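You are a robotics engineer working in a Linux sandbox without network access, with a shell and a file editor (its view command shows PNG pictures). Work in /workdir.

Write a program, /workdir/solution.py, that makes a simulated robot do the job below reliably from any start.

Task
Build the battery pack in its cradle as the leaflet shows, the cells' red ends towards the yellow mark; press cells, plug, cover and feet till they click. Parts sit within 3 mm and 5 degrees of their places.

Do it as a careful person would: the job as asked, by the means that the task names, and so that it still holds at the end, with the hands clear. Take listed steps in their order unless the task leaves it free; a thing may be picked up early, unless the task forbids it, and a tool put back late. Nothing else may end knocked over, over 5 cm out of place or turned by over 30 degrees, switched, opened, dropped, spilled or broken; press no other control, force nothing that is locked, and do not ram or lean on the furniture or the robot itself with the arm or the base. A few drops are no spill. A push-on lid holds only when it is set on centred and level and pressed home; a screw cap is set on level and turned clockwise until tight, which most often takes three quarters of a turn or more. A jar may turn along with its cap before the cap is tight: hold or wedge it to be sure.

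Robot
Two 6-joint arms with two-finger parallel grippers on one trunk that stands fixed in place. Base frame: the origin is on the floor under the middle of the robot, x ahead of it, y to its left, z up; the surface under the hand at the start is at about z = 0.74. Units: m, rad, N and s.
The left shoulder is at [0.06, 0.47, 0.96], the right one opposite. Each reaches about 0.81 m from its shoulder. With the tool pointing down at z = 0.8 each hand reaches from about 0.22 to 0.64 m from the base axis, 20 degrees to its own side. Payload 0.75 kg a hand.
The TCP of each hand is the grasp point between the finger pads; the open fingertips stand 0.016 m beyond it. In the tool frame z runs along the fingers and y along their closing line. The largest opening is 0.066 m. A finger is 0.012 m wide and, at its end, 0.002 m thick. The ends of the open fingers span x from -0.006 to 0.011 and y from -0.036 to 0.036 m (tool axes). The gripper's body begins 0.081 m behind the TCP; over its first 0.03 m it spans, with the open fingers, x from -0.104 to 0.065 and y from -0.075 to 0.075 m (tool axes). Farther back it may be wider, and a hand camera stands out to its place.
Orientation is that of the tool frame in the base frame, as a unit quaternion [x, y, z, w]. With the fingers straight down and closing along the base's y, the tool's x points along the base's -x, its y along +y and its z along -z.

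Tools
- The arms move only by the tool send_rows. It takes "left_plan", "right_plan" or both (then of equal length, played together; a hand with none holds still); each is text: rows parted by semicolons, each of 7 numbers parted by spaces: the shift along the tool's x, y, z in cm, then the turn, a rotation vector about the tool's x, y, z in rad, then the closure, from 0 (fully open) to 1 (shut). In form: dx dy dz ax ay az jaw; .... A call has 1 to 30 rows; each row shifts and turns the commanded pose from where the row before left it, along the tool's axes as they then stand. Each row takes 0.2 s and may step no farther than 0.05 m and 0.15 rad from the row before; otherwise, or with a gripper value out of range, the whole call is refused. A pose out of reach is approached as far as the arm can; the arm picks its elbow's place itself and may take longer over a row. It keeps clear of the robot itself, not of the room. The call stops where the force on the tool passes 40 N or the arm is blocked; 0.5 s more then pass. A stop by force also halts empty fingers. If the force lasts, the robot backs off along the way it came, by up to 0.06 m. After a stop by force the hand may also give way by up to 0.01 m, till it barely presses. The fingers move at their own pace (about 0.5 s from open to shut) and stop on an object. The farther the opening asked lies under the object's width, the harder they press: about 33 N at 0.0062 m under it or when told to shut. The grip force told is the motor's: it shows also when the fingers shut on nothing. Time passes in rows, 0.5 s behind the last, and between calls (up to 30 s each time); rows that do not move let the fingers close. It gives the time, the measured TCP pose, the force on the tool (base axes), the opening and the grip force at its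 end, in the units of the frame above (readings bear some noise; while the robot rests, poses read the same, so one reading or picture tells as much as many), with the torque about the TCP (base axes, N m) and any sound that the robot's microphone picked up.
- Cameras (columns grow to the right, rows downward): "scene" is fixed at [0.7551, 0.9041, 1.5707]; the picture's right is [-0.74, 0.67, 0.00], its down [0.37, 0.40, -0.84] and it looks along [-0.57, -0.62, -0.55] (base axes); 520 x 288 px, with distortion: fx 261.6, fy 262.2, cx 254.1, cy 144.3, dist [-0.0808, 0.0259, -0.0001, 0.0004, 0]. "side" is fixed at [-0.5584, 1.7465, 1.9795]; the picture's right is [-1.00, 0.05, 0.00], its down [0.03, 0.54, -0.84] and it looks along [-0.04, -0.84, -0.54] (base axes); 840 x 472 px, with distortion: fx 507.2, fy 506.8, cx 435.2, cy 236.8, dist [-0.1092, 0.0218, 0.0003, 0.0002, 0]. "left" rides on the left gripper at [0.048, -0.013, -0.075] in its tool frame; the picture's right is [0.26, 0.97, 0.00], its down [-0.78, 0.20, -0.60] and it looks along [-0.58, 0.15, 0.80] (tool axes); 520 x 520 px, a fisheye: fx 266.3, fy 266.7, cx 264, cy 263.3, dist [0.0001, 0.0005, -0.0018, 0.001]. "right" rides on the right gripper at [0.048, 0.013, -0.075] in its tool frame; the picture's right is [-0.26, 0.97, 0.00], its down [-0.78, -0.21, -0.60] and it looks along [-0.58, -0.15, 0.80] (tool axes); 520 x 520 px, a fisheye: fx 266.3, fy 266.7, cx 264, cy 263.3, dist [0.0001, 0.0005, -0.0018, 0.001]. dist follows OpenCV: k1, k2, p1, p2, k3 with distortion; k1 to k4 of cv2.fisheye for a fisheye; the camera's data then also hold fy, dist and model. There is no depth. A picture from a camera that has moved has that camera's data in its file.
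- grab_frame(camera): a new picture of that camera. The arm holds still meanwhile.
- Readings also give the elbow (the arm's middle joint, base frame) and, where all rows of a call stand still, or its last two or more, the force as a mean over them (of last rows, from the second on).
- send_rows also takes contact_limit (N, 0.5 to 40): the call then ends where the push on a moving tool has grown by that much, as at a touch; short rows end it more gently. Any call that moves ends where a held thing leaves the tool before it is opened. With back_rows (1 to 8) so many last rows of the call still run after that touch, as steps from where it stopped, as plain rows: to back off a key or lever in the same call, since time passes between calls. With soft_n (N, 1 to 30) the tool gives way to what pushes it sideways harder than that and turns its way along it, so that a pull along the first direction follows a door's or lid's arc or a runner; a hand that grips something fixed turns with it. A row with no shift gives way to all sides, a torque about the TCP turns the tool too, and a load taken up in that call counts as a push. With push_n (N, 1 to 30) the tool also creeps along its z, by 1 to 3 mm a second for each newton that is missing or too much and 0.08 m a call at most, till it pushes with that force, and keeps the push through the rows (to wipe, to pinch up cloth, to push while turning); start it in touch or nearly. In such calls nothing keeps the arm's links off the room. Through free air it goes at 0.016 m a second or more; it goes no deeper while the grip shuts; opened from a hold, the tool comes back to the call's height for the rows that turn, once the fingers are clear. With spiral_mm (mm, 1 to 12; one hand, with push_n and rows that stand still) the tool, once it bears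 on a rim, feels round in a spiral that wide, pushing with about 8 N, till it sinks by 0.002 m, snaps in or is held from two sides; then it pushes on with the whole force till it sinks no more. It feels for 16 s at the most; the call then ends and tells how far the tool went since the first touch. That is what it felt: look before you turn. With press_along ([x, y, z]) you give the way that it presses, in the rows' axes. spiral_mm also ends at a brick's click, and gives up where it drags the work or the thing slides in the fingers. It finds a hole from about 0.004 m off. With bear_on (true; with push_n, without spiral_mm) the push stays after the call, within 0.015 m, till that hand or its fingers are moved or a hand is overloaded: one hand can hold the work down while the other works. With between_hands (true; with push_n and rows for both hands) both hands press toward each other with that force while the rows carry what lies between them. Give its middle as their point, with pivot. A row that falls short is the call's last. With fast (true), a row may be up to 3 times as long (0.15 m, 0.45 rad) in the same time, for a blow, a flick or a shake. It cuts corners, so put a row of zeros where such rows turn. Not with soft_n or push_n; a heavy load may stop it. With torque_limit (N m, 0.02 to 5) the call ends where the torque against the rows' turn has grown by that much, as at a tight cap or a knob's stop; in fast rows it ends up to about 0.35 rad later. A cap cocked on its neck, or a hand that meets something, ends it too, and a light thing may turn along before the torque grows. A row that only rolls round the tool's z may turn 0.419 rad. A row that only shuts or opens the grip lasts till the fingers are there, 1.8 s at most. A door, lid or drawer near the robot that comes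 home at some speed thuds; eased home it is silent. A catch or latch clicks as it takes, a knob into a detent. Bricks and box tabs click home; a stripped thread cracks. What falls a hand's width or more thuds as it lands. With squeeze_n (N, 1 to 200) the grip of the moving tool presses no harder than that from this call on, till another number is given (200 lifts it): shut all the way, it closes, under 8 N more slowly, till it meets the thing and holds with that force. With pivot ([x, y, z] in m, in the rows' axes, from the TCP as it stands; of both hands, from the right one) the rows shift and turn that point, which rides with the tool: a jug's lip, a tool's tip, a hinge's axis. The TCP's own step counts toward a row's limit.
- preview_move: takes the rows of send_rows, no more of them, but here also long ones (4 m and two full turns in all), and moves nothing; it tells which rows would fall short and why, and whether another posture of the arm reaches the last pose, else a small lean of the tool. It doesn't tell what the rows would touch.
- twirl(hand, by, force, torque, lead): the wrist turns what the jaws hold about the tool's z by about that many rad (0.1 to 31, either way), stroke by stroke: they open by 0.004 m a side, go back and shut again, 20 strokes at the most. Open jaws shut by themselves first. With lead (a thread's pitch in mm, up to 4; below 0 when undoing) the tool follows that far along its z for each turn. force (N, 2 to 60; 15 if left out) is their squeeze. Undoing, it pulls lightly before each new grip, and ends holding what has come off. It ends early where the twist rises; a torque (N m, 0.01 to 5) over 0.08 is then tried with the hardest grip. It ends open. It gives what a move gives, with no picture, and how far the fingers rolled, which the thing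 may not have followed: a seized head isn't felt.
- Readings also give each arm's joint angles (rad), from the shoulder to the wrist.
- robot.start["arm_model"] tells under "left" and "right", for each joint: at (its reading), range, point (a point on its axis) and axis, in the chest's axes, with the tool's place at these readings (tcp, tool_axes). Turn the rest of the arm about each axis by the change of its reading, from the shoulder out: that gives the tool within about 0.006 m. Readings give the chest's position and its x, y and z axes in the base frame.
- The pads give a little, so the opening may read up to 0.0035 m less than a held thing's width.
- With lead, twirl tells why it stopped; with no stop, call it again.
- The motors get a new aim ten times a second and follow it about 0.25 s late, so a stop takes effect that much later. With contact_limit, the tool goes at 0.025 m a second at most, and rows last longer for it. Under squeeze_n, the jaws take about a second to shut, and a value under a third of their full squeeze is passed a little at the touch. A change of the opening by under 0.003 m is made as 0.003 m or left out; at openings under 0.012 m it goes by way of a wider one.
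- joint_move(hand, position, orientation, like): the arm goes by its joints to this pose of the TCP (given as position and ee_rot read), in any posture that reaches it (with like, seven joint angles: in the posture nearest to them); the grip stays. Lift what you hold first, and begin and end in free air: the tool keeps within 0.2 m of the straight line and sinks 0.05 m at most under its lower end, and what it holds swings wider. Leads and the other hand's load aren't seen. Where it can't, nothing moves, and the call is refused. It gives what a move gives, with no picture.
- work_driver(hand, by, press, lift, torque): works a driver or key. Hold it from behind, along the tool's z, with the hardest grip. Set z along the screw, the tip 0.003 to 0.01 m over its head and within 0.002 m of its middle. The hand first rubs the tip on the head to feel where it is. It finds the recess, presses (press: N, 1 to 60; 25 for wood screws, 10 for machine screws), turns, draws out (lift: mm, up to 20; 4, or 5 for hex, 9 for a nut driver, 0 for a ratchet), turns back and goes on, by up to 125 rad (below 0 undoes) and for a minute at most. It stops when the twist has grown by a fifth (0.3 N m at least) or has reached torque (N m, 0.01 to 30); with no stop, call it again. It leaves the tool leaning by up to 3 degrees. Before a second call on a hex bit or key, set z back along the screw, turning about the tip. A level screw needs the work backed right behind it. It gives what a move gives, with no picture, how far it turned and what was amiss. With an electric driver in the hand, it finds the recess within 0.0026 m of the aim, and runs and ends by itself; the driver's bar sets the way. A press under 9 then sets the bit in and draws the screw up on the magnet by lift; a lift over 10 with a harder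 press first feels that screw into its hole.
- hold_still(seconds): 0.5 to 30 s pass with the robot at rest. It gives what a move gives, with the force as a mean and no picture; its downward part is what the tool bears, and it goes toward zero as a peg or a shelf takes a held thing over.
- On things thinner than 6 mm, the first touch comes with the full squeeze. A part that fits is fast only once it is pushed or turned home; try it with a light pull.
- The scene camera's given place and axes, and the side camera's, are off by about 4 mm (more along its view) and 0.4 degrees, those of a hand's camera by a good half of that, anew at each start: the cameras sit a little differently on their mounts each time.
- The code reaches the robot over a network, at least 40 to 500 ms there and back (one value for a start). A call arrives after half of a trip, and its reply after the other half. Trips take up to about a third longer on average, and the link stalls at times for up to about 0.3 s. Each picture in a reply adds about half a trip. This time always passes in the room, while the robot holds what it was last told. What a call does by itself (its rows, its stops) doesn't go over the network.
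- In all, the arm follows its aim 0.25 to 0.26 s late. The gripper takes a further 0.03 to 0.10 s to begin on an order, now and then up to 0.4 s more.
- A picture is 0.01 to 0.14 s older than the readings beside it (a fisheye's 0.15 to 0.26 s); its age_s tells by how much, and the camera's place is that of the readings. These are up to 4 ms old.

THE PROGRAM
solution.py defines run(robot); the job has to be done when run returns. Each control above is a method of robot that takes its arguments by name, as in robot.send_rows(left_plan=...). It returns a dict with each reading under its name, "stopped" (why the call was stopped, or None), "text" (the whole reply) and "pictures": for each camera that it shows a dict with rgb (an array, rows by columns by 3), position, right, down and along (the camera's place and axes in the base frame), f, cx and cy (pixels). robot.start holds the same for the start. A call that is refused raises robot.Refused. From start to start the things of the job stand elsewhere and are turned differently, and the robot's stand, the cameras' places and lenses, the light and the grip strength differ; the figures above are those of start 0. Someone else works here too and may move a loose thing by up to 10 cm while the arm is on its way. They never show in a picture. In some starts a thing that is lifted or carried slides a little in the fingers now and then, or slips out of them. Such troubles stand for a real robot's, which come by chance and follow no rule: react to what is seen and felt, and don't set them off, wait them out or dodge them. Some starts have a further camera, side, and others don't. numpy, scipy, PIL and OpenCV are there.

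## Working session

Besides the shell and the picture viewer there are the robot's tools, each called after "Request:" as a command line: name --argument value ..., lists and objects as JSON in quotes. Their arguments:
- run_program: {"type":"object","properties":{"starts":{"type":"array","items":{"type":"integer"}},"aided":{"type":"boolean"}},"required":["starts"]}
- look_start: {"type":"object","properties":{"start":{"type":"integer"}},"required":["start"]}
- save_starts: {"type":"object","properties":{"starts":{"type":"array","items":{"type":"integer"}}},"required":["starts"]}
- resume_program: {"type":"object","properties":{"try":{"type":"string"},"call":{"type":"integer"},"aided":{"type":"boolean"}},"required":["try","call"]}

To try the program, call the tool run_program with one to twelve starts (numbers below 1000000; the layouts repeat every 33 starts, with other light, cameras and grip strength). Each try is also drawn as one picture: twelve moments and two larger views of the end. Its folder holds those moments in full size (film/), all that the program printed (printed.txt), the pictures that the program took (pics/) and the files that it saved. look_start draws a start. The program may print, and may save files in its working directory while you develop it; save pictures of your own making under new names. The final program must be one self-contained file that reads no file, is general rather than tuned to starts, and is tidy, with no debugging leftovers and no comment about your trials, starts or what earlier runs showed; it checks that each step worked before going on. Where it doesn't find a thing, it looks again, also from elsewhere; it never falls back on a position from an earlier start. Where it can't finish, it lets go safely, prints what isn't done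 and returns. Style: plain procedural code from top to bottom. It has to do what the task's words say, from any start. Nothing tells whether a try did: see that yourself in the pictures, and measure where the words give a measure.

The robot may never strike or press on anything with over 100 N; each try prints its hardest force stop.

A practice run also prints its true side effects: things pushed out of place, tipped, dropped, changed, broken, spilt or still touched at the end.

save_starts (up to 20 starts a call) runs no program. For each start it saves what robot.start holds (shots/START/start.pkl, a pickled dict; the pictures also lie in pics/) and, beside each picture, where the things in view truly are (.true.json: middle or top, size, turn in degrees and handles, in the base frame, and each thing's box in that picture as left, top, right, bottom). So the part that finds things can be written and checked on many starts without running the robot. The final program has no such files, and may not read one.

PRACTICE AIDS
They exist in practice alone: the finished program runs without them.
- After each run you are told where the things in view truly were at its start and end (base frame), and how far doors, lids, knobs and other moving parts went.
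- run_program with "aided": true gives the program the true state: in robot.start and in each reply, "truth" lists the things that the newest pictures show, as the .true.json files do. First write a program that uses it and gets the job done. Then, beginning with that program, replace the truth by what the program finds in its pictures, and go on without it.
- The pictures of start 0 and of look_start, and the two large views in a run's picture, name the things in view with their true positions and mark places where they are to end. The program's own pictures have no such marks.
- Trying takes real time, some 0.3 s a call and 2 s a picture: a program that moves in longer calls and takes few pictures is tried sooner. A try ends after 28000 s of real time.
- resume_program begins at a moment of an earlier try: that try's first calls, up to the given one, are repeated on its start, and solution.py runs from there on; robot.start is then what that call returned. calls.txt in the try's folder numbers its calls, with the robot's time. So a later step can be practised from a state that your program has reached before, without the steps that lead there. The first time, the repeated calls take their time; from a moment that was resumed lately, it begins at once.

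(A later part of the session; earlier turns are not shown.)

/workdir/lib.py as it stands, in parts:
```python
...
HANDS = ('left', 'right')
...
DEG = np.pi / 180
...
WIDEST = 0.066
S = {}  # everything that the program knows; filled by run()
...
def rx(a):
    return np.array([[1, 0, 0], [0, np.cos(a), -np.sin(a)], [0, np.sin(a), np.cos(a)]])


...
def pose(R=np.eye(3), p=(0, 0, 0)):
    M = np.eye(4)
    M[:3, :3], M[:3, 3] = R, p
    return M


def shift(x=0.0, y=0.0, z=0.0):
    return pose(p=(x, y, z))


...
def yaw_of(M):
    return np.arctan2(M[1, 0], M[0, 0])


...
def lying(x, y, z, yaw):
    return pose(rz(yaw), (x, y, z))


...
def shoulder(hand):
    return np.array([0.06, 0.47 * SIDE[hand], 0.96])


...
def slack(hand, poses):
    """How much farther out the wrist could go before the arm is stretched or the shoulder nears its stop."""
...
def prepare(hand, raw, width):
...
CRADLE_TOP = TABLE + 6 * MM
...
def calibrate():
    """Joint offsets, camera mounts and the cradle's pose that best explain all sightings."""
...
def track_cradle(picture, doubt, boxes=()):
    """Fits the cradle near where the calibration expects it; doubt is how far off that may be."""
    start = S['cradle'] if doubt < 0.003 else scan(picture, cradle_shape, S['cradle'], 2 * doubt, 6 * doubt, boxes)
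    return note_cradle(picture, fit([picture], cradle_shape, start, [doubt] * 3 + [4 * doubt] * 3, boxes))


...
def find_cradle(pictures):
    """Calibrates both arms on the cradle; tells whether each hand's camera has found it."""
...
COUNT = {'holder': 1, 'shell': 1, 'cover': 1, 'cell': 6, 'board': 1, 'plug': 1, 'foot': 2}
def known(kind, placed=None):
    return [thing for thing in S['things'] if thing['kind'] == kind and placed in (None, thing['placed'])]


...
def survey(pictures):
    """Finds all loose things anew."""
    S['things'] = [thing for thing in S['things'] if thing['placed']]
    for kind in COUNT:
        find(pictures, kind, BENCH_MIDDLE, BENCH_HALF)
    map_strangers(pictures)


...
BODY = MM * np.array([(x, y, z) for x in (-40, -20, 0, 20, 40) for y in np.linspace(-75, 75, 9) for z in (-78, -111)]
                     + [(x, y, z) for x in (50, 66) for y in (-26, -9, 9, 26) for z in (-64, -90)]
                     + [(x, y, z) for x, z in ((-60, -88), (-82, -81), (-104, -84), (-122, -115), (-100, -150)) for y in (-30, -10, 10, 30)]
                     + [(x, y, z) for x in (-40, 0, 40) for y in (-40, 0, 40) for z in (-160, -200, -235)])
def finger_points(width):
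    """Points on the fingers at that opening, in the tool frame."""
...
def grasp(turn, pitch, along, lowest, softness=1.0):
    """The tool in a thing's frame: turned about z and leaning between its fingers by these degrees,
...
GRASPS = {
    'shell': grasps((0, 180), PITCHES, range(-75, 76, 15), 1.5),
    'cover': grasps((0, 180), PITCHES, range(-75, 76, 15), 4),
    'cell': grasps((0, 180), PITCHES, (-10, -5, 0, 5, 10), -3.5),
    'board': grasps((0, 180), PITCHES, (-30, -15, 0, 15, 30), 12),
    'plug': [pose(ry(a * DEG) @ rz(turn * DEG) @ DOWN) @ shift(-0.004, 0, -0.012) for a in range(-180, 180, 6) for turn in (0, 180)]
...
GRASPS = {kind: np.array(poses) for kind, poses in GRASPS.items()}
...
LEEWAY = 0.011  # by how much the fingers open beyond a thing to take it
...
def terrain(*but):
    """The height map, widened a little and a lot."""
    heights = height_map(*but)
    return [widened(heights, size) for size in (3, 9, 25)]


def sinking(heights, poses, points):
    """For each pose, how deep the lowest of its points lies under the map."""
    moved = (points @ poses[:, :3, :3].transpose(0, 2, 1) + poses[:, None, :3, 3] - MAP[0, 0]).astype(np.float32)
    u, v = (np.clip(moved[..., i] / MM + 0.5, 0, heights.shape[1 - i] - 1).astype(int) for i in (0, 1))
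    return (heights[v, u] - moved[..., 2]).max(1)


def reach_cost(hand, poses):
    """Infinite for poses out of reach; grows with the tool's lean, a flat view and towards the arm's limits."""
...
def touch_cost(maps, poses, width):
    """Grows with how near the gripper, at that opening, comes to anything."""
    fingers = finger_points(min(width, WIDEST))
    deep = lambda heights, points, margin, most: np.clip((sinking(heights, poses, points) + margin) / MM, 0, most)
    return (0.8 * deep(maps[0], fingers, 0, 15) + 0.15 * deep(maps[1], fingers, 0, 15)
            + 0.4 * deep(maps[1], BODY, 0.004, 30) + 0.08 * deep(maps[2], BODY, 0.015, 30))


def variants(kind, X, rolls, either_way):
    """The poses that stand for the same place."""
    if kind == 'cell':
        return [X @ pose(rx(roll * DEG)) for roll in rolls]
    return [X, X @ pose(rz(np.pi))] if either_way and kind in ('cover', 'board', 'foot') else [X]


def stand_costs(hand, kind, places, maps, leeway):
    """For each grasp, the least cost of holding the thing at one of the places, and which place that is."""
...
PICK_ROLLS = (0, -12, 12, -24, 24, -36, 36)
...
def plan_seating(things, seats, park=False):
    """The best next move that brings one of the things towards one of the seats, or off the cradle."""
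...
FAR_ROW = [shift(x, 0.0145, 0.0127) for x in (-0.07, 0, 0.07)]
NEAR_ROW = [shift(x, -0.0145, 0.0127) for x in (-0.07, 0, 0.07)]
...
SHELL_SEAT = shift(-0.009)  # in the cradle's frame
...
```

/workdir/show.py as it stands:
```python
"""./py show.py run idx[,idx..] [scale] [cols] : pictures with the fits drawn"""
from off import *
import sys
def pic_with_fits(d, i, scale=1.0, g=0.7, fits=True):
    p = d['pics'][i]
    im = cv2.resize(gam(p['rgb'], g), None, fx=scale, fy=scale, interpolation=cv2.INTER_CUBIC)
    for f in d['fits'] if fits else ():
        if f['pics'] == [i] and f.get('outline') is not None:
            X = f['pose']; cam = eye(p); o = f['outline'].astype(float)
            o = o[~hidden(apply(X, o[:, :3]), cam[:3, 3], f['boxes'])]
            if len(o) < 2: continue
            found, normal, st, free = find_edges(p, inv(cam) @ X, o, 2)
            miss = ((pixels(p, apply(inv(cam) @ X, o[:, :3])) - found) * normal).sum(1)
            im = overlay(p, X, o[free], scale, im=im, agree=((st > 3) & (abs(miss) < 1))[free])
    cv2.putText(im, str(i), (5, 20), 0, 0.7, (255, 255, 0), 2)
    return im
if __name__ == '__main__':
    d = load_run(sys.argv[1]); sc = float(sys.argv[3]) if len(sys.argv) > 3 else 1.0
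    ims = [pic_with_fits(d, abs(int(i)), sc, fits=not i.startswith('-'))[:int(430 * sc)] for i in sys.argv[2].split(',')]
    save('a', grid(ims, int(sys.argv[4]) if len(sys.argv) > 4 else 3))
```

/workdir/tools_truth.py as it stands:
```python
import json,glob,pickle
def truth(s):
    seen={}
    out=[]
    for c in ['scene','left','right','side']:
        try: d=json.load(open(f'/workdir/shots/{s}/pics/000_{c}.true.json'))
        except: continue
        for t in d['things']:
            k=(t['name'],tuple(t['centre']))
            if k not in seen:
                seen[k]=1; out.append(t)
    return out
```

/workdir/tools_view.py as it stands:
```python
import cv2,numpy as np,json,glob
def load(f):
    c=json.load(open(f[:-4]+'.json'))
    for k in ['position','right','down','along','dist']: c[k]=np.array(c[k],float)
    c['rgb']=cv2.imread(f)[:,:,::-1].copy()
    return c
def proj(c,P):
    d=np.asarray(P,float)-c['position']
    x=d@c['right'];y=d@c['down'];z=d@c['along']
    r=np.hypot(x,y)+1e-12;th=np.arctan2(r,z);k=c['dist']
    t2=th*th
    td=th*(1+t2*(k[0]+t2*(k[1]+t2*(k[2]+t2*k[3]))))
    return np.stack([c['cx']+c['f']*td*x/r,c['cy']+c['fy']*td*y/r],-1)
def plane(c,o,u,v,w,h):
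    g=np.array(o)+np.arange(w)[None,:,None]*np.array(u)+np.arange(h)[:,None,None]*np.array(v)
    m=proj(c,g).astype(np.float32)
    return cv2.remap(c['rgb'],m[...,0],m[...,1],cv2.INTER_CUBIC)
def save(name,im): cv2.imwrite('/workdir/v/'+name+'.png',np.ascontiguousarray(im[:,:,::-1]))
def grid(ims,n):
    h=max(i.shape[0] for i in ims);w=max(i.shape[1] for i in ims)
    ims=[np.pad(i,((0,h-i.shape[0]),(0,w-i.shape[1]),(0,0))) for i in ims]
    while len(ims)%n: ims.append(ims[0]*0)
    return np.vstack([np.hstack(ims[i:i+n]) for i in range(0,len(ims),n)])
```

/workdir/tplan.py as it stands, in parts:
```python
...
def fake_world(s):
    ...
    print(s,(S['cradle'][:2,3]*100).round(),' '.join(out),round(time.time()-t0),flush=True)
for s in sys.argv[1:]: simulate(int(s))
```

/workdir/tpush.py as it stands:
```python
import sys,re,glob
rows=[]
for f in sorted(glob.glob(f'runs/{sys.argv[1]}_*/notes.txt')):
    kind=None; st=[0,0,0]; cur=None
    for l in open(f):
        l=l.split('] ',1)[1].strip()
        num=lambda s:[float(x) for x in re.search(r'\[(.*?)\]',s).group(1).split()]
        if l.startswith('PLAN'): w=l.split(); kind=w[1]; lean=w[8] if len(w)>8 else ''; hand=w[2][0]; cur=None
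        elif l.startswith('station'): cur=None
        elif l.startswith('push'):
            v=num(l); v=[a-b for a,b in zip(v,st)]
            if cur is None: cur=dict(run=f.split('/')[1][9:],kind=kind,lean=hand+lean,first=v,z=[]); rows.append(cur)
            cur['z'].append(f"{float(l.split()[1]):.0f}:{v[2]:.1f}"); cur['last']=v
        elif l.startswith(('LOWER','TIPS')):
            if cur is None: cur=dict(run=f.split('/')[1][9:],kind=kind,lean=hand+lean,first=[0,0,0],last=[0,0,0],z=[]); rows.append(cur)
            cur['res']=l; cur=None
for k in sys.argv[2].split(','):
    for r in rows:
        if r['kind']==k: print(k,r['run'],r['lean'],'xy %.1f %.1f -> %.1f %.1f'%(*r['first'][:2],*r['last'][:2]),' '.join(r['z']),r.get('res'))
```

```bash
cd /workdir && cat > ttruth.py <<'E'
"""./py ttruth.py run name [from] [to]: truth of a thing over pictures (only changes)"""
import pickle,sys,numpy as np
d=pickle.load(open(sys.argv[1]+'/log.pkl','rb')); a=int(sys.argv[3]) if len(sys.argv)>3 else 0; b=int(sys.argv[4]) if len(sys.argv)>4 else 999
last=None
for i,p in enumerate(d['pics']):
    if a<=i<=b and p.get('truth'):
        t=[(np.round(np.array(x.get('centre',x.get('middle')))*1000,1).tolist(),x.get('yaw')) for x in p['truth'] if sys.argv[2] in x['name']]
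        if t and t!=last: print(i,round(p['t']),t); last=t
E
./py - <<'E'
import pickle
d=pickle.load(open('runs/017_start9/log.pkl','rb')); print(d['pics'][80]['truth'][:3])
E
grep -n "PUT board" -B3 runs/017_start9/notes.txt runs/017_start1/notes.txt | cut -c1-150;  ./py ttruth.py runs/017_start9 board 70; ./py ttruth.py runs/017_start1 board 70
```

```text
[{'name': 'battery shell', 'centre': [0.443, 0.1, 0.753], 'size': [0.238, 0.058, 0.015], 'yaw': -90.0, 'tilt': 0, 'foot_top_z': [0.746, 0.761]}, {'name': 'protection board', 'centre': [0.443, 0.109, 0.758], 'size': [0.124, 0.004, 0.018], 'yaw': 90.0, 'tilt': 0, 'foot_top_z': [0.749, 0.767]}, {'name': 'battery cell', 'centre': [0.457, 0.179, 0.758], 'size': [0.065, 0.018, 0.018], 'yaw': -91.0, 'tilt': 1, 'foot_top_z': [0.749, 0.768]}]
runs/017_start9/notes.txt-179-[480|72] LOWER in
runs/017_start9/notes.txt-180-[486|73]  station [ 1.2  1.2  0.6 -0.  -0.1 -0.1] [(161, 0.99), (174, 0.98)]
runs/017_start9/notes.txt-181-[486|73]  offset [ 0.5  1.3  5.   3.6 -0.6 -0. ] 135 0.95
runs/017_start9/notes.txt:182:[486|73] PUT board True
--
runs/017_start1/notes.txt-196-[431|73] LOWER in
runs/017_start1/notes.txt-197-[436|74]  station [-0.1  0.2  1.1  0.   0.  -0.2] [(135, 1.0), (131, 0.9)]
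runs/017_start1/notes.txt-198-[436|74]  offset [-0.7  0.9  4.8  3.6  0.1  0.1] 121 0.85
runs/017_start1/notes.txt:199:[436|74] PUT board True
70 463 [([311.0, 113.0, 781.0], -92.0)]
71 470 [([441.0, 110.0, 790.0], 90.0)]
72 473 [([441.0, 110.0, 776.0], 90.0)]
73 486 [([443.0, 109.0, 758.0], 90.0)]
94 630 [([442.0, 109.0, 758.0], 90.0)]
95 681 [([441.0, 109.0, 758.0], 90.0)]
100 725 [([441.0, 110.0, 758.0], 90.0)]
106 789 [([443.0, 108.0, 758.0], 90.0)]
70 407 [([388.0, 40.0, 753.0], -89.0)]
71 414 [([387.0, 43.0, 773.0], -89.0)]
72 417 [([491.0, 59.0, 788.0], -89.0)]
73 422 [([492.0, 61.0, 771.0], -90.0)]
74 436 [([493.0, 59.0, 758.0], -90.0)]
102 602 [([492.0, 58.0, 758.0], -90.0)]
118 697 [([492.0, 59.0, 758.0], -90.0)]
124 745 [([492.0, 58.0, 758.0], -90.0)]
125 773 [([492.0, 59.0, 758.0], -90.0)]
```

```bash
cd /workdir && free -m; cat /sys/fs/cgroup/memory.max /sys/fs/cgroup/memory.events 2>/dev/null; ls -la runs/019_start7 | head -20; ls runs/019_start7/pics | tail -6; ls runs/019_start7/pics | wc -l; du -sh runs; df -h . | tail -1; cat runs/019_start7/pics/$(ls runs/019_start7/pics | grep -v true | grep json | tail -1) | head -c 700; tail -3 runs/019_start7/notes.txt
```

```text
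               total        used        free      shared  buff/cache   available
Mem:            3984         354        2944          13         918        3630
Swap:              0           0           0
total 1324
drwxr-xr-x  4 agent agent    4096 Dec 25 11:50 .
drwxr-xr-x 50 agent agent    4096 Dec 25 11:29 ..
-rw-r--r--  1 agent agent    9004 Jan  1  1970 calls.txt
drwxr-xr-x  2 agent agent    4096 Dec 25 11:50 film
-rw-r--r--  1 agent agent 1206886 Jan  1  1970 film.png
-rw-r--r--  1 agent agent   14265 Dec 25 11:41 notes.txt
drwxr-xr-x  2 agent agent   12288 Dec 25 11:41 pics
-rw-r--r--  1 agent agent       0 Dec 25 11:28 printed.txt
-rw-r--r--  1 agent agent   93641 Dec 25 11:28 solution.py
450_right.json
450_right.png
452_left.json
452_left.png
453_right.json
453_right.png
256
4.3G	runs
/dev/vda        252G  6.0G   76G   8% /
{"position": [0.4772, -0.1834, 1.0414], "right": [-0.025, 0.9966, 0.0778], "down": [0.72, -0.0361, 0.6931], "along": [0.6935, 0.0734, -0.7167], "f": 266.3, "cx": 264.0, "cy": 263.3, "fy": 266.7, "dist": [0.0001, 0.0005, -0.0018, 0.001], "model": "fisheye", "age_s": 0.197}[570|99] SURVEY 1116012
[590|107] SURVEY 1116012
[608|115] SURVEY 1116012
```

```bash
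cd /workdir && cat > replay.py <<'E'
from off import *
import glob, json, sys, time, resource
from PIL import Image
def load_pics(run):
    out=[]
    for f in sorted(glob.glob(run+'/pics/*.json')):
        if 'true' in f or not ('left' in f or 'right' in f) or '/000_' in f: continue
        raw=json.load(open(f)); raw['file']=f[:-5]+'.png'; raw['hand']='left' if 'left' in f else 'right'; out.append(raw)
    return out
def prep(raw,w=WIDEST):
    return prepare(raw['hand'],dict(raw,rgb=np.array(Image.open(raw['file']).convert('RGB'))),w)
def fresh():
    S.clear(); S.update(sightings=[],failed=[],cradle=lying(0,0,CRADLE_TOP,0))
    for key in ('offsets','mount'): S[key]={h:np.zeros(6) for h in HANDS}
rss=lambda: resource.getrusage(resource.RUSAGE_SELF).ru_maxrss//1024
E
cat > t1.py <<'E'
from replay import *
R=load_pics('runs/019_start7'); print(len(R), rss()); fresh()
P=[prep(r) for r in R[:8]]; print(rss())
print(find_cradle(P), rss())
for r in R[8:12]:
    if track_cradle(prep(r),0.005): calibrate()
S['things']=[{'kind':'cradle','pose':S['cradle'],'placed':True}]
t=time.time(); survey(P); print(time.time()-t, rss())
sh=S['cradle']@SHELL_SEAT
p=plan_seating(known('cell'),[sh@FAR_ROW[1]],True); print('plan',rss())
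S['things']=S['things'][:1]+[dict(kind='shell',pose=sh,placed=True)]+[dict(kind='cell',pose=sh@x,placed=True) for x in FAR_ROW+NEAR_ROW]
t=time.time(); survey([prep(r) for r in R[-8:]]); print(time.time()-t, rss(), [len(known(k)) for k in COUNT])
E
timeout 300 ./py t1.py; dmesg 2>/dev/null | tail -5
```

```text
124 134
160
True 270
9.06319546699524 279
plan 371
6.379318475723267 427 [1, 1, 1, 6, 0, 1, 1]
```

```bash
cd /workdir && python3 tpush.py 019 foot | cut -c1-170; awk '/PUT foot True/{f=1} f' runs/019_start0/notes.txt | cut -c1-150 | grep -v push | head -24
```

```text
foot 0 r0 xy -0.2 -0.8 -> 0.3 -0.9 3:0.8 8:0.5 14:-0.3 LOWER [-0.9 -0.6 -0.3] clicks 1 nudge [0. 0.]
foot 0 r18 xy 5.7 0.9 -> 5.4 1.2 3:3.6 8:3.6 LOWER [1.  1.8 3.6] clicks 0 nudge [0. 0.]
foot 0 r18 xy 42.4 1.6 -> 42.1 2.0 3:1.1 8:0.8 14:0.8 20:0.7 LOWER [0.9 4.2 0.7] clicks 0 nudge [-0. -0.]
foot 0 r18 xy 41.8 2.0 -> 41.4 2.6 3:0.7 8:0.8 14:0.9 20:0.8 LOWER [1.6 5.2 0.8] clicks 0 nudge [-0. -0.]
foot 0 r18 xy 43.1 0.9 -> 43.0 1.9 3:1.0 8:0.7 14:0.4 20:0.4 LOWER [0.9 2.7 0.4] clicks 0 nudge [-0. -0.]
foot 11 r6 xy -0.4 -0.7 -> -0.6 -0.6 3:-0.3 8:-0.5 14:-1.4 LOWER [-0.6  0.6 -1.4] clicks 1 nudge [0. 0.]
foot 11 l29 xy 0.8 -0.3 -> 1.3 0.1 3:2.4 8:1.7 14:1.4 20:1.4 LOWER [ 0.1 -1.   1.4] clicks 0 nudge [0. 0.]
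foot 11 l29 xy 1.4 3.2 -> 1.3 2.6 4:16.8 10:15.6 TIPS True
foot 12 r0 xy -0.9 -0.6 -> -0.8 -0.2 3:3.2 8:2.7 14:1.8 LOWER [-0.3  0.7  1.8] clicks 1 nudge [0. 0.]
foot 12 r36 xy -0.4 -1.0 -> -0.3 -0.6 3:2.6 8:2.2 14:1.3 LOWER [-0.6  1.8  1.3] clicks 1 nudge [0. 0.]
foot 14 r0 xy -1.2 0.4 -> -1.1 -0.1 3:1.3 8:0.0 LOWER [-0.1  0.8  0. ] clicks 1 nudge [0. 0.]
foot 14 l36 xy 3.5 1.5 -> 4.0 1.7 3:4.1 8:3.6 LOWER [ 1.8 -1.7  3.6] clicks 0 nudge [0. 0.]
foot 14 l36 xy 20.0 4.0 -> 20.6 4.7 3:5.1 8:4.6 LOWER [ 6.6 -2.4  4.6] clicks 0 nudge [-0.  0.]
foot 14 l36 xy 17.6 4.4 -> 18.0 4.7 3:4.7 8:4.4 LOWER [6.5 0.6 4.4] clicks 0 nudge [-0.  0.]
foot 14 l36 xy 19.4 3.6 -> 19.5 3.9 3:5.2 8:4.8 LOWER [ 5.4 -1.2  4.8] clicks 0 nudge [-0. -0.]
foot 14 l36 xy 18.7 3.8 -> 18.7 3.8 3:5.2 8:4.6 LOWER [ 5.3 -0.3  4.6] clicks 0 nudge [-0.  0.]
foot 14 l36 xy 259.2 -146.3 -> 259.2 -146.3 2:-26.6 None
foot 14 l0 xy 14.3 -2.1 -> 14.8 -1.7 3:2.9 8:0.9 14:0.6 20:0.3 LOWER [-2.2 -0.7  0.3] clicks 0 nudge [0. 0.]
foot 8 r11 xy -0.6 -0.3 -> -0.7 -0.9 3:0.8 8:0.6 14:-0.4 LOWER [-0.9  0.7 -0.4] clicks 1 nudge [0. 0.]
foot 8 l29 xy 1.7 3.3 -> 1.8 3.7 3:4.3 8:4.0 LOWER [ 3.7 -1.6  4. ] clicks 0 nudge [0. 0.]
foot 8 l29 xy 3.8 3.5 -> 3.8 3.9 3:4.7 8:4.4 LOWER [ 4.9 -1.5  4.4] clicks 0 nudge [-0.  0.]
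foot 8 l29 xy 3.1 3.6 -> 3.0 3.8 3:4.7 8:4.5 LOWER [ 4.7 -0.7  4.5] clicks 0 nudge [-0.  0.]
foot 8 l29 xy 3.7 2.3 -> 3.8 2.7 3:4.8 8:4.7 LOWER [ 3.3 -1.4  4.7] clicks 0 nudge [-0.  0.]
foot 8 l29 xy 2.6 2.4 -> 2.9 3.0 3:5.1 8:4.7 LOWER [ 3.7 -0.6  4.7] clicks 0 nudge [-0.  0.]
foot 8 l29 xy 237.0 -78.4 -> 237.0 -78.4 2:-29.8 None
foot 8 l29 xy 3.8 6.6 -> 4.1 7.2 3:4.8 8:4.7 LOWER [ 9.  -1.9  4.7] clicks 0 nudge [0. 0.]
foot 8 l29 xy 4.5 5.6 -> 4.7 6.0 3:5.0 8:4.6 LOWER [ 7.5 -2.4  4.6] clicks 0 nudge [-0.  0.]
foot 8 l29 xy 3.1 6.2 -> 3.3 6.5 3:4.9 8:4.8 LOWER [ 8.1 -1.   4.8] clicks 0 nudge [-0.  0.]
foot 8 l29 xy 2.4 6.0 -> 2.5 6.2 3:5.1 8:4.9 LOWER [ 7.8 -0.2  4.9] clicks 0 nudge [-0.  0.]
foot 8 l29 xy 3.1 6.2 -> 3.3 6.6 3:5.1 8:4.8 LOWER [ 8.3 -1.1  4.8] clicks 0 nudge [-0.  0.]
foot 8 l29 xy 236.3 -79.1 -> 236.3 -79.1 2:-27.7 None
foot 8 l29 xy 4.1 6.8 -> 4.1 7.5 3:6.1 8:5.8 LOWER [ 9.3 -1.9  5.8] clicks 0 nudge [0. 0.]
foot 8 l29 xy 2.3 5.6 -> 1.9 5.8 3:5.7 8:5.2 LOWER [7.3 0.4 5.2] clicks 0 nudge [-0.  0.]
foot 8 l29 xy 3.5 6.5 -> 3.4 6.8 3:5.0 8:4.9 LOWER [ 8.5 -1.1  4.9] clicks 0 nudge [-0. -0.]
foot 8 l29 xy 3.9 7.8 -> 4.1 8.4 3:5.1 8:5.0 LOWER [10.4 -1.9  5. ] clicks 0 nudge [-0.  0.]
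foot 8 l29 xy 2.3 5.4 -> 1.9 5.8 3:5.0 8:5.0 LOWER [7.2 0.3 5. ] clicks 0 nudge [-0.  0.]
foot 8 l29 xy 237.4 -78.3 -> 237.4 -78.3 2:-29.7 None
foot 8 l29 xy 3.5 7.5 -> 4.0 8.2 3:4.8 8:4.3 LOWER [10.2 -1.7  4.3] clicks 0 nudge [0. 0.]
foot 8 l29 xy 2.3 5.9 -> 1.8 6.1 3:4.8 8:4.4 LOWER [7.7 0.4 4.4] clicks 0 nudge [-0.  0.]
foot 8 l29 xy 2.7 5.7 -> 2.7 6.0 3:5.2 8:4.9 LOWER [ 7.5 -0.4  4.9] clicks 0 nudge [-0. -0.]
foot 8 l29 xy 3.6 6.5 -> 3.7 7.0 3:4.8 8:4.6 LOWER [ 8.7 -1.4  4.6] clicks 0 nudge [-0.  0.]
foot 8 l29 xy 2.9 6.3 -> 2.9 6.7 3:5.1 8:4.9 LOWER [ 8.3 -0.7  4.9] clicks 0 nudge [-0.  0.]
foot 8 l29 xy 238.7 -80.0 -> 238.7 -80.0 2:-29.9 None
foot 8 l29 xy 4.1 7.2 -> 4.3 7.6 3:6.3 8:6.2 LOWER [ 9.4 -2.1  6.2] clicks 0 nudge [0. 0.]
foot 8 l29 xy 2.6 5.7 -> 2.6 5.9 3:6.2 8:5.6 LOWER [ 7.4 -0.3  5.6] clicks 0 nudge [-0.  0.]
foot 8 l29 xy 4.9 5.7 -> 5.0 6.0 3:5.4 8:5.2 LOWER [ 7.5 -2.7  5.2] clicks 0 nudge [-0.  0.]
foot 8 l29 xy 2.7 6.0 -> 2.9 6.3 3:5.2 8:5.0 LOWER [ 7.9 -0.6  5. ] clicks 0 nudge [-0.  0.]
foot 8 l29 xy 2.4 5.4 -> 2.4 5.8 3:5.3 8:5.1 LOWER [ 7.3 -0.1  5.1] clicks 0 nudge [-0.  0.]
foot 8 l29 xy 239.8 -80.5 -> 239.8 -80.5 2:-29.3 None
[1110|132] PUT foot True
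[1110|132] PLAN foot right seat0 cost 0.6 lean 18 18 from [ 543.1 -262.8  738.5] to [491.1  -7.3 769.4]
[1114|133]  track True [-0.2  0.4  1.5 -0.  -0.   0.2] 55 0.92
[1117|133]  settle [ 2.5 -0.1 -1.3] [-0.1  0.2 -0.1]
[1117|134]  track True [ 0.2  0.1  0.   0.  -0.  -0.3] 52 0.87
[1122|134]  settle [-0.3  1.  -0.5] [-0.1  0.   0.3]
[1124|134]  settle [-1.5 -0.9 -0.4] [-0.1  0.7 -0. ]
[1128|135]  grip True [-0.9  0.2 -0.2 -0.   1.1 -0.1] [(16, 0.41), (0, 0.0), (23, 0.59), (0, 0.0)] w 12.2
[1128|135] TAKE True [ 4.  -0.2  8.  -4.7 -0.2  6.6]
[1135|136]  grip True [ 0.3  0.1 -0.4  0.2  0.4 -0.2] [(0, 0.0), (39, 1.0), (17, 0.41), (37, 0.97)] w 12.2
[1135|136]  station [-0.   0.3  0.6  0.   0.1  0. ] play [0.6 0.  0. ] [(62, 0.9), (78, 0.65)]
[1138|136]  settle [ 0.9 -0.1  1.5] [ 0.  -0.2 -0.2]
[1138|137]  grip True [-0.   0.1  0.3 -0.5  0.1  0. ] [(0, 0.0), (39, 1.0), (20, 0.53), (40, 1.0)] w 12.8
[1138|137]  station [-0.2 -0.1  0.4  0.   0.   0.1] play [-0.1 -0.3  0.1] [(47, 0.9), (55, 0.5)]
[1145|137]  settle [ 0.3 -0.2 -0. ] [-0.3 -0.1  0.1]
[1151|137] LOWER [1.  1.8 3.6] clicks 0 nudge [0. 0.]
[1154|138]  grip True [ 0.  -0.1  0.2 -0.3 -0.1  0.1] [(0, 0.0), (39, 1.0), (11, 0.29), (39, 1.0)] w 12.8
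[1154|138]  station [ 0.  -1.3  0.1  0.   0.   0.1] play [0. 0. 0.] [(12, 0.75), (47, 0.48)]
[1157|138]  settle [-0.3 -0.9 -0.2] [ 0.2 -0.1  0.2]
[1157|139]  grip True [ 0.  -0.1  0.1 -0.1 -0.2  0.1] [(0, 0.0), (38, 0.97), (10, 0.26), (39, 1.0)] w 12.8
[1157|139]  station [0. 0. 0. 0. 0. 0.] play [0. 0. 0.] [(10, 0.59), (0, 0.0)]
[1161|139]  settle [-0.5  0.1  0.5] [-0.1  0.2 -0.2]
[1171|139] LOWER [0.9 4.2 0.7] clicks 0 nudge [-0. -0.]
[1174|140]  grip True [-0.   0.  -0.1 -0.2  0.1 -0.1] [(0, 0.0), (39, 1.0), (11, 0.29), (39, 0.97)] w 12.8
```

```bash
cd /workdir && echo == 13; awk '/PLAN/{n++} {print}' runs/019_start13/notes.txt | tail -32 | cut -c1-140; echo == 14; awk '/PLAN shell/{f=1} f{print} /PUT shell True/{exit}' runs/019_start14/notes.txt | grep -v "settle\|grip\|track" | cut -c1-140
```

```text
== 13
[520|67]  station [-0.5  0.4  0.8  0.   0.  -0. ] play [-0.1  0.1 -0. ] [(66, 0.96), (43, 0.96)]
[522|67]  settle [-2.2 -1.1 -1.6] [-0.2  0.1  0. ]
[522|68]  grip True [ 0.  0.  0.  0. -0. -0.] [(49, 0.98), (49, 0.98)] w 17.2
[522|68]  station [-0.4  0.1  1.1  0.   0.1  0. ] play [-0.   0.1 -0. ] [(59, 0.95), (40, 0.93)]
[530|68]  settle [-0.8 -1.1 -2. ] [-0.2  0.5 -0. ]
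[534|68]   push 3 [-0.2 -0.3  5.8] 8.3
[536|68]   SAID heard: snap
[536|68]   push 8 [-0.3 -1.   0.4] 13.4
[536|68] LOWER [-1.   0.3  0.4] clicks 1 nudge [0. 0.]
[542|69]  station [-0.8  0.7  1.   0.   0.1  0. ] play [-0.3  0.3  0. ] [(117, 0.94), (148, 0.95)]
[542|69]  offset [ 1.6 -0.7  2.9 -0.  -2.3  0.1] 76 0.89
[542|69] PUT cell True
[542|69] PLAN cell left spot cost 30.2 lean 42 26 from [631.1  31.4 747.9] to [435. 165. 749.]
[556|70]  track True [-0.2 -0.2  0.6  0.  -0.1 -0.3] 79 0.96
[558|70]  settle [-0.9 -0.3 -0.6] [ 0.1  0.3 -0. ]
[558|71]  track True [ 0.1 -0.3  0.3  0.  -0.5 -0.5] 81 0.95
[560|71]  settle [1.2 0.5 1.2] [-0.1 -0.1  0.1]
[567|71]  settle [ 2.8 -0.4  4.9] [-0.2 -0.8 -0.1]
[597|79] SURVEY 1116112
[607|79] TAKE False 
[607|79] PLAN cell none
[623|87] SURVEY 1116112
[632|87] PLAN cell none
[651|95] SURVEY 1116112
[660|95] PLAN cell none
[677|103] SURVEY 1116112
[689|103] PLAN cell none
[705|111] SURVEY 1116112
[717|111] PLAN cell none
[736|119] SURVEY 1116112
[748|119] PLAN cell none
[767|127] SURVEY 1116112
== 14
[155|26] PLAN shell left seat0 cost 0.8 lean 11 11 from [465.9 216.  738.5] to [487.2  12.5 744.9]
[172|29] TAKE True [-36.1  -0.4   1.4 -27.9  -0.3   4.6]
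[176|30]  station [ 0.  -0.1  0.  -0.   0.   0. ] play [0. 0. 0.] [(49, 0.98)]
[178|31]  station [ 0.   0.1  1.5  0.  -0.1  0. ] play [0. 0. 0.] [(89, 0.82)]
[186|31]   push 3 [1.8 2.5 5. ] 8.0
[187|31]   push 8 [2.4 1.2 1.6] 8.6
[187|31] LOWER [ 1.3 -2.4  1.6] clicks 0 nudge [0. 0.]
[196|32]  station [-0.2  0.4  1.1 -0.  -0.1  0.1] play [0. 0. 0.] [(149, 0.83)]
[196|32]  offset [ 3.6  0.9  6.  -4.4 -1.2  1. ] 201 0.73
[196|32] PUT shell False
[196|32] PLAN shell left seat0 cost 18.9 lean 13 11 from [488.1   8.9 750.9] to [487.2  12.5 744.9]
[212|35] TAKE True [-32.2  -0.3   4.3 -24.   -0.4   7.5]
[213|36]  station [-0.  -0.3  0.1 -0.  -0.  -0.2] play [0. 0. 0.] [(41, 0.76)]
[216|37]  station [ 0.   0.3  0.8  0.   0.1 -0. ] play [0. 0. 0.] [(101, 0.91)]
[223|37]   push 3 [1.7 0.  0. ] 9.6
[224|37]   push 8 [ 2.4  0.6 -0.3] 13.9
[224|37] LOWER [ 0.6 -2.4 -0.3] clicks 0 nudge [0. 0.]
[232|38]  station [-0.7 -0.5  1.1 -0.1  0.1  0.3] play [0. 0. 0.] [(152, 0.86)]
[232|38]  offset [ 0.1  2.4  3.1  5.4 -0.2 -1.1] 232 0.98
[232|38] PUT shell False
[232|38] PLAN shell left seat0 cost 19.6 lean 13 11 from [489.6  12.5 748. ] to [487.2  12.5 744.9]
[245|41] TAKE True [-34.8  -0.4   0.7 -26.6  -0.4   3.9]
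[246|42]  station [ 0.   0.1 -0.   0.  -0.  -0. ] play [0. 0. 0.] [(48, 0.94)]
[249|43]  station [ 0.   0.5  1.8  0.  -0.   0. ] play [0. 0. 0.] [(97, 0.92)]
[256|43]   push 3 [ 0.6 -0.9  0.2] 4.5
[257|43]   push 8 [ 0.8 -1.1 -0.6] 14.3
[257|43] LOWER [-1.1 -0.8 -0.6] clicks 0 nudge [0. 0.]
[266|44]  station [ 0.   0.3  1.3 -0.  -0.   0. ] play [0. 0. 0.] [(178, 0.99)]
[266|44]  offset [-0.3 -0.3  0.1 -1.   0.1 -0.1] 260 0.93
[266|44] PUT shell True
```

```bash
cd /workdir && ./py show.py runs/019_start13 -70,-71,-74 1.0 3; ./py ttruth.py runs/019_start13 cell 69 73 | cut -c1-250; ./py ttruth.py runs/019_start14 shell 28 45
```

```text
69 542 [([630.0, 35.0, 749.0], -118.0), ([557.0, 29.0, 758.0], -90.0), ([528.0, -111.0, 758.0], -90.0), ([528.0, -41.0, 758.0], -90.0), ([557.0, -41.0, 758.0], -90.0), ([557.0, -111.0, 759.0], -90.0), ([388.0, -55.0, 745.0], -88.0)]
72 585 [([674.0, 5.0, 749.0], -124.0), ([556.0, 30.0, 758.0], -90.0), ([527.0, -110.0, 758.0], -90.0), ([527.0, -40.0, 758.0], -90.0), ([556.0, -40.0, 758.0], -90.0), ([556.0, -110.0, 759.0], -89.0), ([388.0, -55.0, 745.0], -88.0)]
28 166 [([464.0, 210.0, 747.0], -166.0)]
29 172 [([463.0, 209.0, 772.0], -166.0)]
30 176 [([491.0, 2.0, 778.0], -90.0)]
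31 178 [([491.0, 1.0, 766.0], -90.0)]
32 196 [([494.0, -4.0, 757.0], -89.0)]
35 212 [([497.0, -3.0, 784.0], -87.0)]
36 213 [([491.0, 3.0, 781.0], -90.0)]
37 216 [([491.0, 1.0, 768.0], -90.0)]
38 232 [([493.0, 0.0, 757.0], -91.0)]
41 245 [([493.0, 1.0, 780.0], -91.0)]
42 246 [([490.0, 2.0, 779.0], -90.0)]
43 249 [([492.0, 3.0, 763.0], -90.0)]
44 266 [([492.0, 0.0, 753.0], -90.0)]
```

View /workdir/v/a.png

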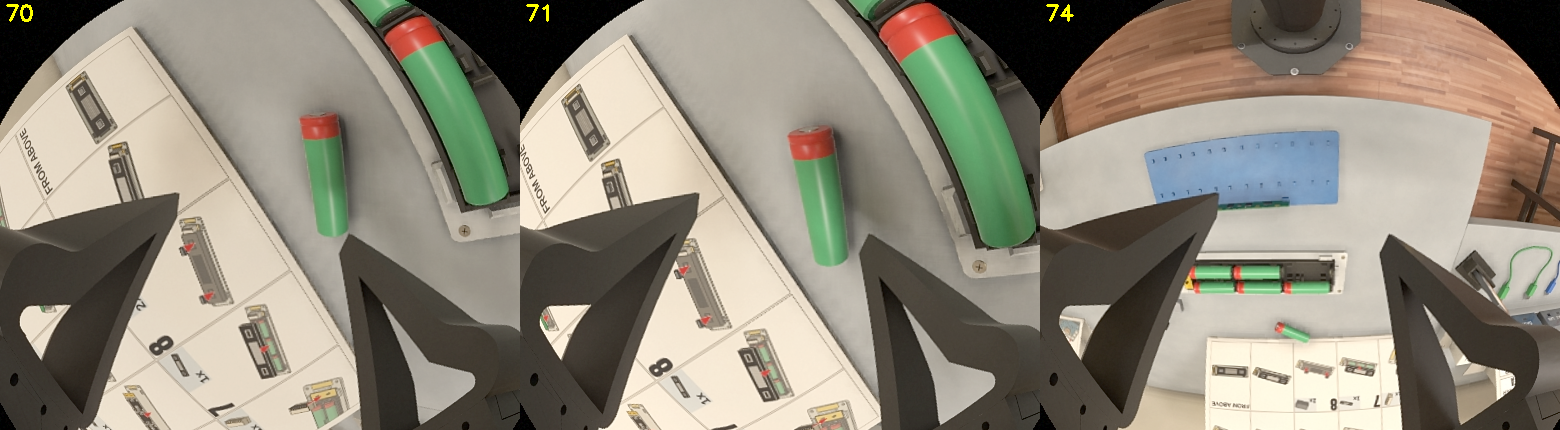

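```bash
cd /workdir && sed -i 's/^for s in sys.argv\[1:\]: simulate(int(s))/if __name__=="__main__":\n    for s in sys.argv[1:]: simulate(int(s))/' tplan.py && cat > t1.py <<'E'
from tplan import *
for s in range(33):
    fake_world(s); out=[]
    for t in S['things']:
        if t['kind'] in ('cradle','holder'): continue
        X=t['pose']; d=min(np.linalg.norm(X[:2,3]-shoulder(h)[:2]) for h in HANDS)
        if d<0.64: continue
        maps=terrain(t); best=(np.inf,)
        for h in HANDS:
            places=np.array(variants(t['kind'],X,PICK_ROLLS,False))
            c,w=stand_costs(h,t['kind'],places,maps,LEEWAY)
            if c.min()<best[0]: best=(c.min(),h,PICK_ROLLS[w[c.argmin()]],int(np.degrees(np.arccos(-(places[w[c.argmin()]]@GRASPS[t['kind']][c.argmin()])[2,2]))))
        if best[0]>3: out.append(f"{t['kind']} {X[0,3]:.3f},{X[1,3]:.3f} d{d:.3f} c{best[0]:.0f} {best[1:]}")
    if out: print(s,out,flush=True)
E
./py t1.py
```

```text
13 ['cell 0.630,0.035 d0.717 cinf ()']
22 ["cell 0.604,-0.006 d0.715 c4 ('left', 12, 37)"]
27 ["cell 0.626,0.068 d0.694 c4 ('left', 36, 36)"]
28 ["cell 0.617,-0.025 d0.713 c3 ('right', 24, 37)"]
30 ["cell 0.709,-0.300 d0.671 c15 ('right', -36, 36)"]
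```

```bash
cd /workdir && cat > t1.py <<'E'
from tplan import *
for s,xy in ((13,(0.63,0.035)),(27,(0.626,0.068)),(30,(0.709,-0.3))):
    fake_world(s); t=min(known('cell'),key=lambda t:np.linalg.norm(t['pose'][:2,3]-xy)); maps=terrain(t); X=t['pose']
    print(s,'yaw',yaw_of(X)/DEG, 'cradle',S['cradle'][:2,3])
    rows=[]
    for h in HANDS:
      for roll in range(-48,49,4):
        for pitch in range(-30,31,10):
          for turn in (0,180):
            for along in (-10,0,10):
              G=grasp(turn,pitch,along,-3.5); M=X@pose(rx(roll*DEG))@G
              rc=reach_cost(h,M[None])[0]
              if not np.isfinite(rc): continue
              f=finger_points(0.018); tips=f[f[:,2]>0.005]
              lift=max(sinking(maps[0],M[None],tips)[0],0); M2=shift(z=lift)@M
              f2=finger_points(0.03); lift2=max(sinking(maps[0],M[None],f2[f2[:,2]>0.005])[0],0)
              rows.append((rc+touch_cost(maps,M2[None],0.018)[0]+lift*1000,h,roll,pitch,turn,along,f'rc {rc:.1f} slack {slack(h,M)*1000:.0f} lift {lift*1000:.1f} open {lift2*1000:.1f} knuckle {sinking(maps[0],M2[None],f[f[:,2]<=0.005])[0]*1000:.1f} body {sinking(maps[1],M2[None],BODY)[0]*1000:.1f}'))
    for r in sorted(rows)[:5]: print('  %.1f'%r[0],*r[1:])
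E
./py t1.py
```

```text
13 yaw -118.00000000000001 cradle [ 0.54 -0.05]
  6.4 left 40 0 180 -10 rc 2.8 slack 4 lift 0.4 open 4.2 knuckle 3.4 body -17.1
  19.9 left 48 -10 180 0 rc 3.6 slack 4 lift 1.2 open 5.6 knuckle 11.3 body 3.1
27 yaw -125.00000000000001 cradle [0.54 0.1 ]
  0.9 left 36 0 180 -10 rc 0.9 slack 18 lift 0.0 open 3.4 knuckle -5.0 body -20.3
  0.9 left 36 0 180 0 rc 0.9 slack 18 lift 0.0 open 3.4 knuckle -5.0 body -14.8
  0.9 left 36 0 180 10 rc 0.9 slack 18 lift 0.0 open 3.4 knuckle -5.0 body -20.3
  1.0 left 36 -10 180 -10 rc 1.0 slack 16 lift 0.0 open 3.4 knuckle -4.6 body -19.8
  1.4 left 36 0 0 -10 rc 1.3 slack 18 lift 0.0 open 3.4 knuckle -5.0 body -14.8
30 yaw 109.0 cradle [ 0.54 -0.05]
  41.2 right -40 -20 180 10 rc 2.0 slack 42 lift 38.4 open 42.4 knuckle -20.3 body -35.5
  41.9 right -40 -30 180 10 rc 3.4 slack 25 lift 37.7 open 42.4 knuckle -18.0 body -25.7
  42.3 right -36 -20 180 10 rc 1.7 slack 34 lift 39.8 open 43.8 knuckle -18.5 body -44.3
  42.7 right -40 20 0 10 rc 1.4 slack 37 lift 40.5 open 44.3 knuckle -19.9 body -34.3
  42.8 right -32 -20 180 10 rc 1.4 slack 25 lift 40.5 open 46.4 knuckle -15.5 body -52.3
```

```bash
cd /workdir && for s in 0 12 15; do echo == $s; awk '/PUT plug True/{f=1} f{print} /PUT cover True/{exit}' runs/019_start$s/notes.txt | grep -v "settle\| track" | cut -c1-125 | head -48; done
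```

```text
== 0
[788|97] PUT plug True
[788|97] PLAN cover right seat0 cost 0.0 lean 0 0 from [ 413.3 -341.4  738.2] to [491.9 -83.2 753.2]
[822|106] SURVEY 1116112
[832|106] TAKE False 
[832|106] PLAN cover right seat0 cost 0.0 lean 0 0 from [ 363.1 -355.5  738.1] to [491.9 -83.2 753.2]
[849|109]  grip True [ 0.2 -0.1  0.   0.2 -0.   0.1] [(122, 0.99), (122, 0.99)] w 57.0
[849|109] TAKE True [-3.9  0.1  3.7  4.8  0.1  5.1]
[857|110]  grip True [ 0.4 -0.1 -0.1  0.1  0.1 -0. ] [(123, 1.0), (124, 1.0)] w 57.0
[857|110]  station [ 0.  0.  0.  0.  0. -0.] play [ 0.  0. -0.] [(0, 0.0), (0, 0.0)]
[860|111]  grip True [ 0.2  0.   0.1 -0.   0.1 -0. ] [(121, 0.98), (122, 0.98)] w 57.0
[860|111]  station [ 0.  0.  0.  0.  0. -0.] play [ 0.  0. -0.] [(0, 0.0), (0, 0.0)]
[866|111]   push 3 [0.7 0.9 6.2] 11.8
[868|111]   push 8 [0.7 0.9 6.1] 17.2
[868|111] LOWER [ 0.9 -0.7  6.1] clicks 0 nudge [0. 0.]
[871|112]  grip True [-0.  -0.   0.1 -0.1  0.2 -0. ] [(121, 0.98), (121, 0.98)] w 57.0
[871|112]  station [ 0.  0.  0.  0.  0. -0.] play [ 0.  0. -0.] [(0, 0.0), (0, 0.0)]
[874|113]  grip True [ 0.1 -0.  -0.  -0.1  0.  -0. ] [(121, 0.98), (122, 0.98)] w 57.0
[874|113]  station [ 0.   0.7  0.2  0.   0.  -0.1] play [ 0.  0. -0.] [(42, 1.0), (0, 0.0)]
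[882|113]   push 3 [0.9 0.8 5.8] 12.3
[884|113]   push 8 [0.9 0.9 5.9] 15.7
[884|113] LOWER [ 1.  -0.9  5.9] clicks 0 nudge [-0.6  0.5]
[888|114]  grip True [-0.   0.   0.  -0.   0.3  0. ] [(123, 0.99), (123, 0.99)] w 57.0
[888|114]  station [ 0.  0.  0.  0.  0. -0.] play [ 0.  0. -0.] [(0, 0.0), (0, 0.0)]
[891|115]  grip True [ 0.1 -0.  -0.  -0.   0.  -0. ] [(123, 0.99), (123, 0.99)] w 57.0
[891|115]  station [ 0.   0.7  0.2  0.   0.  -0. ] play [ 0.  0. -0.] [(42, 1.0), (0, 0.0)]
[897|115]   push 3 [0.6 0.3 6.7] 11.2
[899|115]   push 8 [0.7 0.4 6.6] 16.9
[899|115] LOWER [ 0.4 -0.7  6.6] clicks 0 nudge [-0.5  0.5]
[902|116]  grip True [ 0.  -0.  -0.  -0.  -0.2 -0. ] [(122, 0.98), (122, 0.98)] w 57.0
[902|116]  station [ 0.  0.  0.  0.  0. -0.] play [ 0.  0. -0.] [(0, 0.0), (0, 0.0)]
[906|117]  grip True [ 0.  -0.1 -0.1  0.  -0.1  0. ] [(123, 0.99), (123, 0.99)] w 57.0
[906|117]  station [ 0.  0.  0.  0.  0. -0.] play [ 0.  0. -0.] [(0, 0.0), (0, 0.0)]
[916|117]   push 3 [-0.9  0.6  6.9] 9.2
[918|117]   push 8 [-0.6  0.3  4.6] 15.8
[920|117]   push 14 [-0.6  0.4  4.6] 21.3
[922|117]   push 20 [-0.6  0.4  4.6] 26.3
[922|117] LOWER [0.4 0.6 4.6] clicks 0 nudge [-0.5  0.9]
[930|118]  station [ 0.   0.7  0.7 -0.  -0.1 -0.1] play [ 0.  0. -0.] [(63, 0.79), (0, 0.0)]
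[930|118]  offset [-1.9  0.9  4.2  0.2 -1.5  0.5] 157 1.00
[940|118]   push 4 [ 3.5  0.6 21.8] 13.8
[942|118]   push 10 [ 3.5  0.7 21.9] 17.1
[944|118]   push 16 [ 3.5  0.8 21.8] 24.9
[945|118]   push 21 [ 3.6  0.6 21.8] 31.1
[947|118]   push 26 [ 3.7  0.6 21.8] 35.8
[960|118]   push 4 [-46.7  -0.6  21.5] 11.6
[962|118]   push 10 [-46.5  -0.5  21.8] 17.9
[964|118]   push 16 [-46.5  -0.6  21.8] 24.2
[966|118]   push 21 [-46.5  -0.4  21.7] 29.8
== 12
[645|105] PUT plug True
[645|105] PLAN cover right seat0 cost 0.2 lean 11 11 from [ 393.8 -230.6  739.7] to [446.9  11.4 753.4]
[657|108]  grip True [ 0.5 -0.4  0.4  0.1  0.1 -0.2] [(133, 1.0), (132, 1.0)] w 57.0
[657|108] TAKE True [-5.5  0.4  3.6  3.3  0.4  3.1]
[660|108]   STOP stopped in row 9 (right hand): the held thing left the tool; the commanded pose is now the measured one
[681|116] SURVEY 1116112
[684|116] PUT cover False
[684|116] PLAN cover right seat0 cost 0.5 lean 5 6 from [ 406.6 -155.6  742.5] to [446.9  11.4 753.4]
[700|119]  grip True [-0.  -0.8  0.4  0.2 -0.1 -0.5] [(112, 0.73), (119, 0.77)] w 57.6
[700|119] TAKE True [-33.7   0.5   2.5 -25.2   0.6   4.8]
[704|120]  grip True [ 0.1 -0.  -0.2 -0.2  0.   0. ] [(133, 0.87), (145, 0.94)] w 57.6
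[704|120]  station [ 0.  0.  0.  0.  0. -0.] play [ 0.  0. -0.] [(1, 1.0), (0, 0.0)]
[706|121]  grip True [ 0.1 -0.  -0.1 -0.3  0.   0. ] [(135, 0.88), (149, 0.97)] w 57.6
[706|121]  station [ 0.   0.1  0.2  0.  -0.  -0. ] play [ 0.  0. -0.] [(45, 1.0), (0, 0.0)]
[716|121]   push 3 [-1.2 -0.3  1.8] 8.0
[718|121]   SAID heard: snap
[718|121]   push 8 [-0.8 -0.2  0.2] 12.9
[718|121] LOWER [-0.2  0.8  0.2] clicks 1 nudge [0. 0.]
[724|122]  station [ 0.   0.   0.4  0.  -0.1  0. ] play [ 0.  0. -0.] [(80, 0.65), (0, 0.0)]
[724|122]  offset [-0.3  0.5  0.2  0.3  0.  -0.1] 177 0.97
[724|122] PUT cover True
== 15
[700|117] PUT plug True
[700|117] PLAN cover right seat0 cost 0.3 lean 11 11 from [ 444.2 -253.3  737.2] to [495.5 -38.5 753.6]
[718|119]   STOP stopped in row 5 (right hand): the held thing left the tool; the commanded pose is now the measured one
[742|127] SURVEY 1116112
[752|127] TAKE False 
[752|127] PLAN cover right seat0 cost 0.2 lean 12 11 from [ 442.8 -255.3  739.9] to [495.5 -38.5 753.6]
[770|130]  grip True [-0.6  0.2  0.2 -0.3  0.  -0.3] [(134, 1.0), (134, 1.0)] w 57.0
[770|130] TAKE True [ 6.3 -0.1  5.2 -2.5 -0.2  4.7]
[780|131]  grip True [-0.3  0.  -0.  -0.  -0.2 -0. ] [(134, 1.0), (134, 1.0)] w 57.0
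[780|131]  station [ 0.  0.  0.  0.  0. -0.] play [ 0.  0. -0.] [(0, 0.0), (0, 0.0)]
[782|132]  grip True [-0.1  0.  -0.   0.  -0.   0. ] [(134, 1.0), (134, 1.0)] w 57.0
[782|132]  station [-0.  -0.5 -0.1 -0.  -0.   0.1] play [ 0.  0. -0.] [(31, 0.91), (0, 0.0)]
[787|132]   push 3 [-0.2  1.7  4.9] 12.9
[788|132]   push 8 [-0.3  1.9  5. ] 15.5
[788|132] LOWER [2.1 0.3 5. ] clicks 0 nudge [0. 0.]
[791|133]  grip True [-0.1  0.   0.2  0.2  0.5  0. ] [(134, 1.0), (134, 1.0)] w 57.0
[791|133]  station [ 0.  0.  0.  0.  0. -0.] play [ 0.  0. -0.] [(0, 0.0), (0, 0.0)]
[792|134]  grip True [-0.1  0.  -0.   0.  -0.  -0. ] [(133, 0.99), (133, 0.99)] w 57.0
[792|134]  station [ 0.  0.  0.  0.  0. -0.] play [ 0.  0. -0.] [(0, 0.0), (0, 0.0)]
[799|134]   push 3 [-1.6 -0.   4.2] 6.6
[801|134]   push 8 [-1.7  0.2  3.9] 14.1
[802|134]   push 14 [-1.7  0.3  3.8] 20.2
[804|134]   push 20 [-1.7  0.5  3.5] 29.9
[804|134] LOWER [0.6 1.8 3.5] clicks 0 nudge [-0. -0.]
[810|135]  station [ 0.  -0.5  0.2  0.  -0.  -0. ] play [ 0.  0. -0.] [(87, 0.9), (0, 0.0)]
[810|135]  offset [ 1.8  3.4  4.8 -0.4  0.3 -0.3] 75 0.41
[820|135]   push 4 [-2.6  0.6 23.3] 8.4
[822|135]   push 10 [-2.7  0.6 23. ] 16.1
[823|135]   push 16 [-2.7  0.7 22.7] 25.4
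[825|135]   push 21 [-2.7  0.8 22.8] 30.2
[826|135]   push 26 [-2.6  0.8 22.8] 33.8
[846|135]   push 4 [-35.5   1.4  23.8] 10.0
[848|135]   push 10 [-35.3   1.4  23.7] 16.4
[850|135]   push 16 [-35.5   1.5  23.7] 23.4
[851|135]   push 21 [-35.4   1.5  23.6] 29.7
[853|135]   push 26 [-35.3   1.3  23.8] 32.5
[871|135]   push 4 [42.8  1.1 23.3] 12.6
[872|135]   push 10 [42.7  1.1 23.2] 19.7
[874|135]   push 16 [42.8  1.2 23.2] 23.3
[876|135]   push 21 [42.8  1.3 23.1] 30.0
[877|135]   push 26 [42.9  1.4 22.9] 37.2
[881|135] TIPS False
[881|135] PUT cover False
[881|135] PLAN cover right seat0 cost 2.9 lean 12 11 from [498.6 -40.2 758.4] to [495.5 -38.5 753.6]
[888|135] ANCHOR right [508.4 -39.8 905.6]
[912|144] SURVEY 1106112
[921|144] TAKE False 
[934|152] SURVEY 1106112
```

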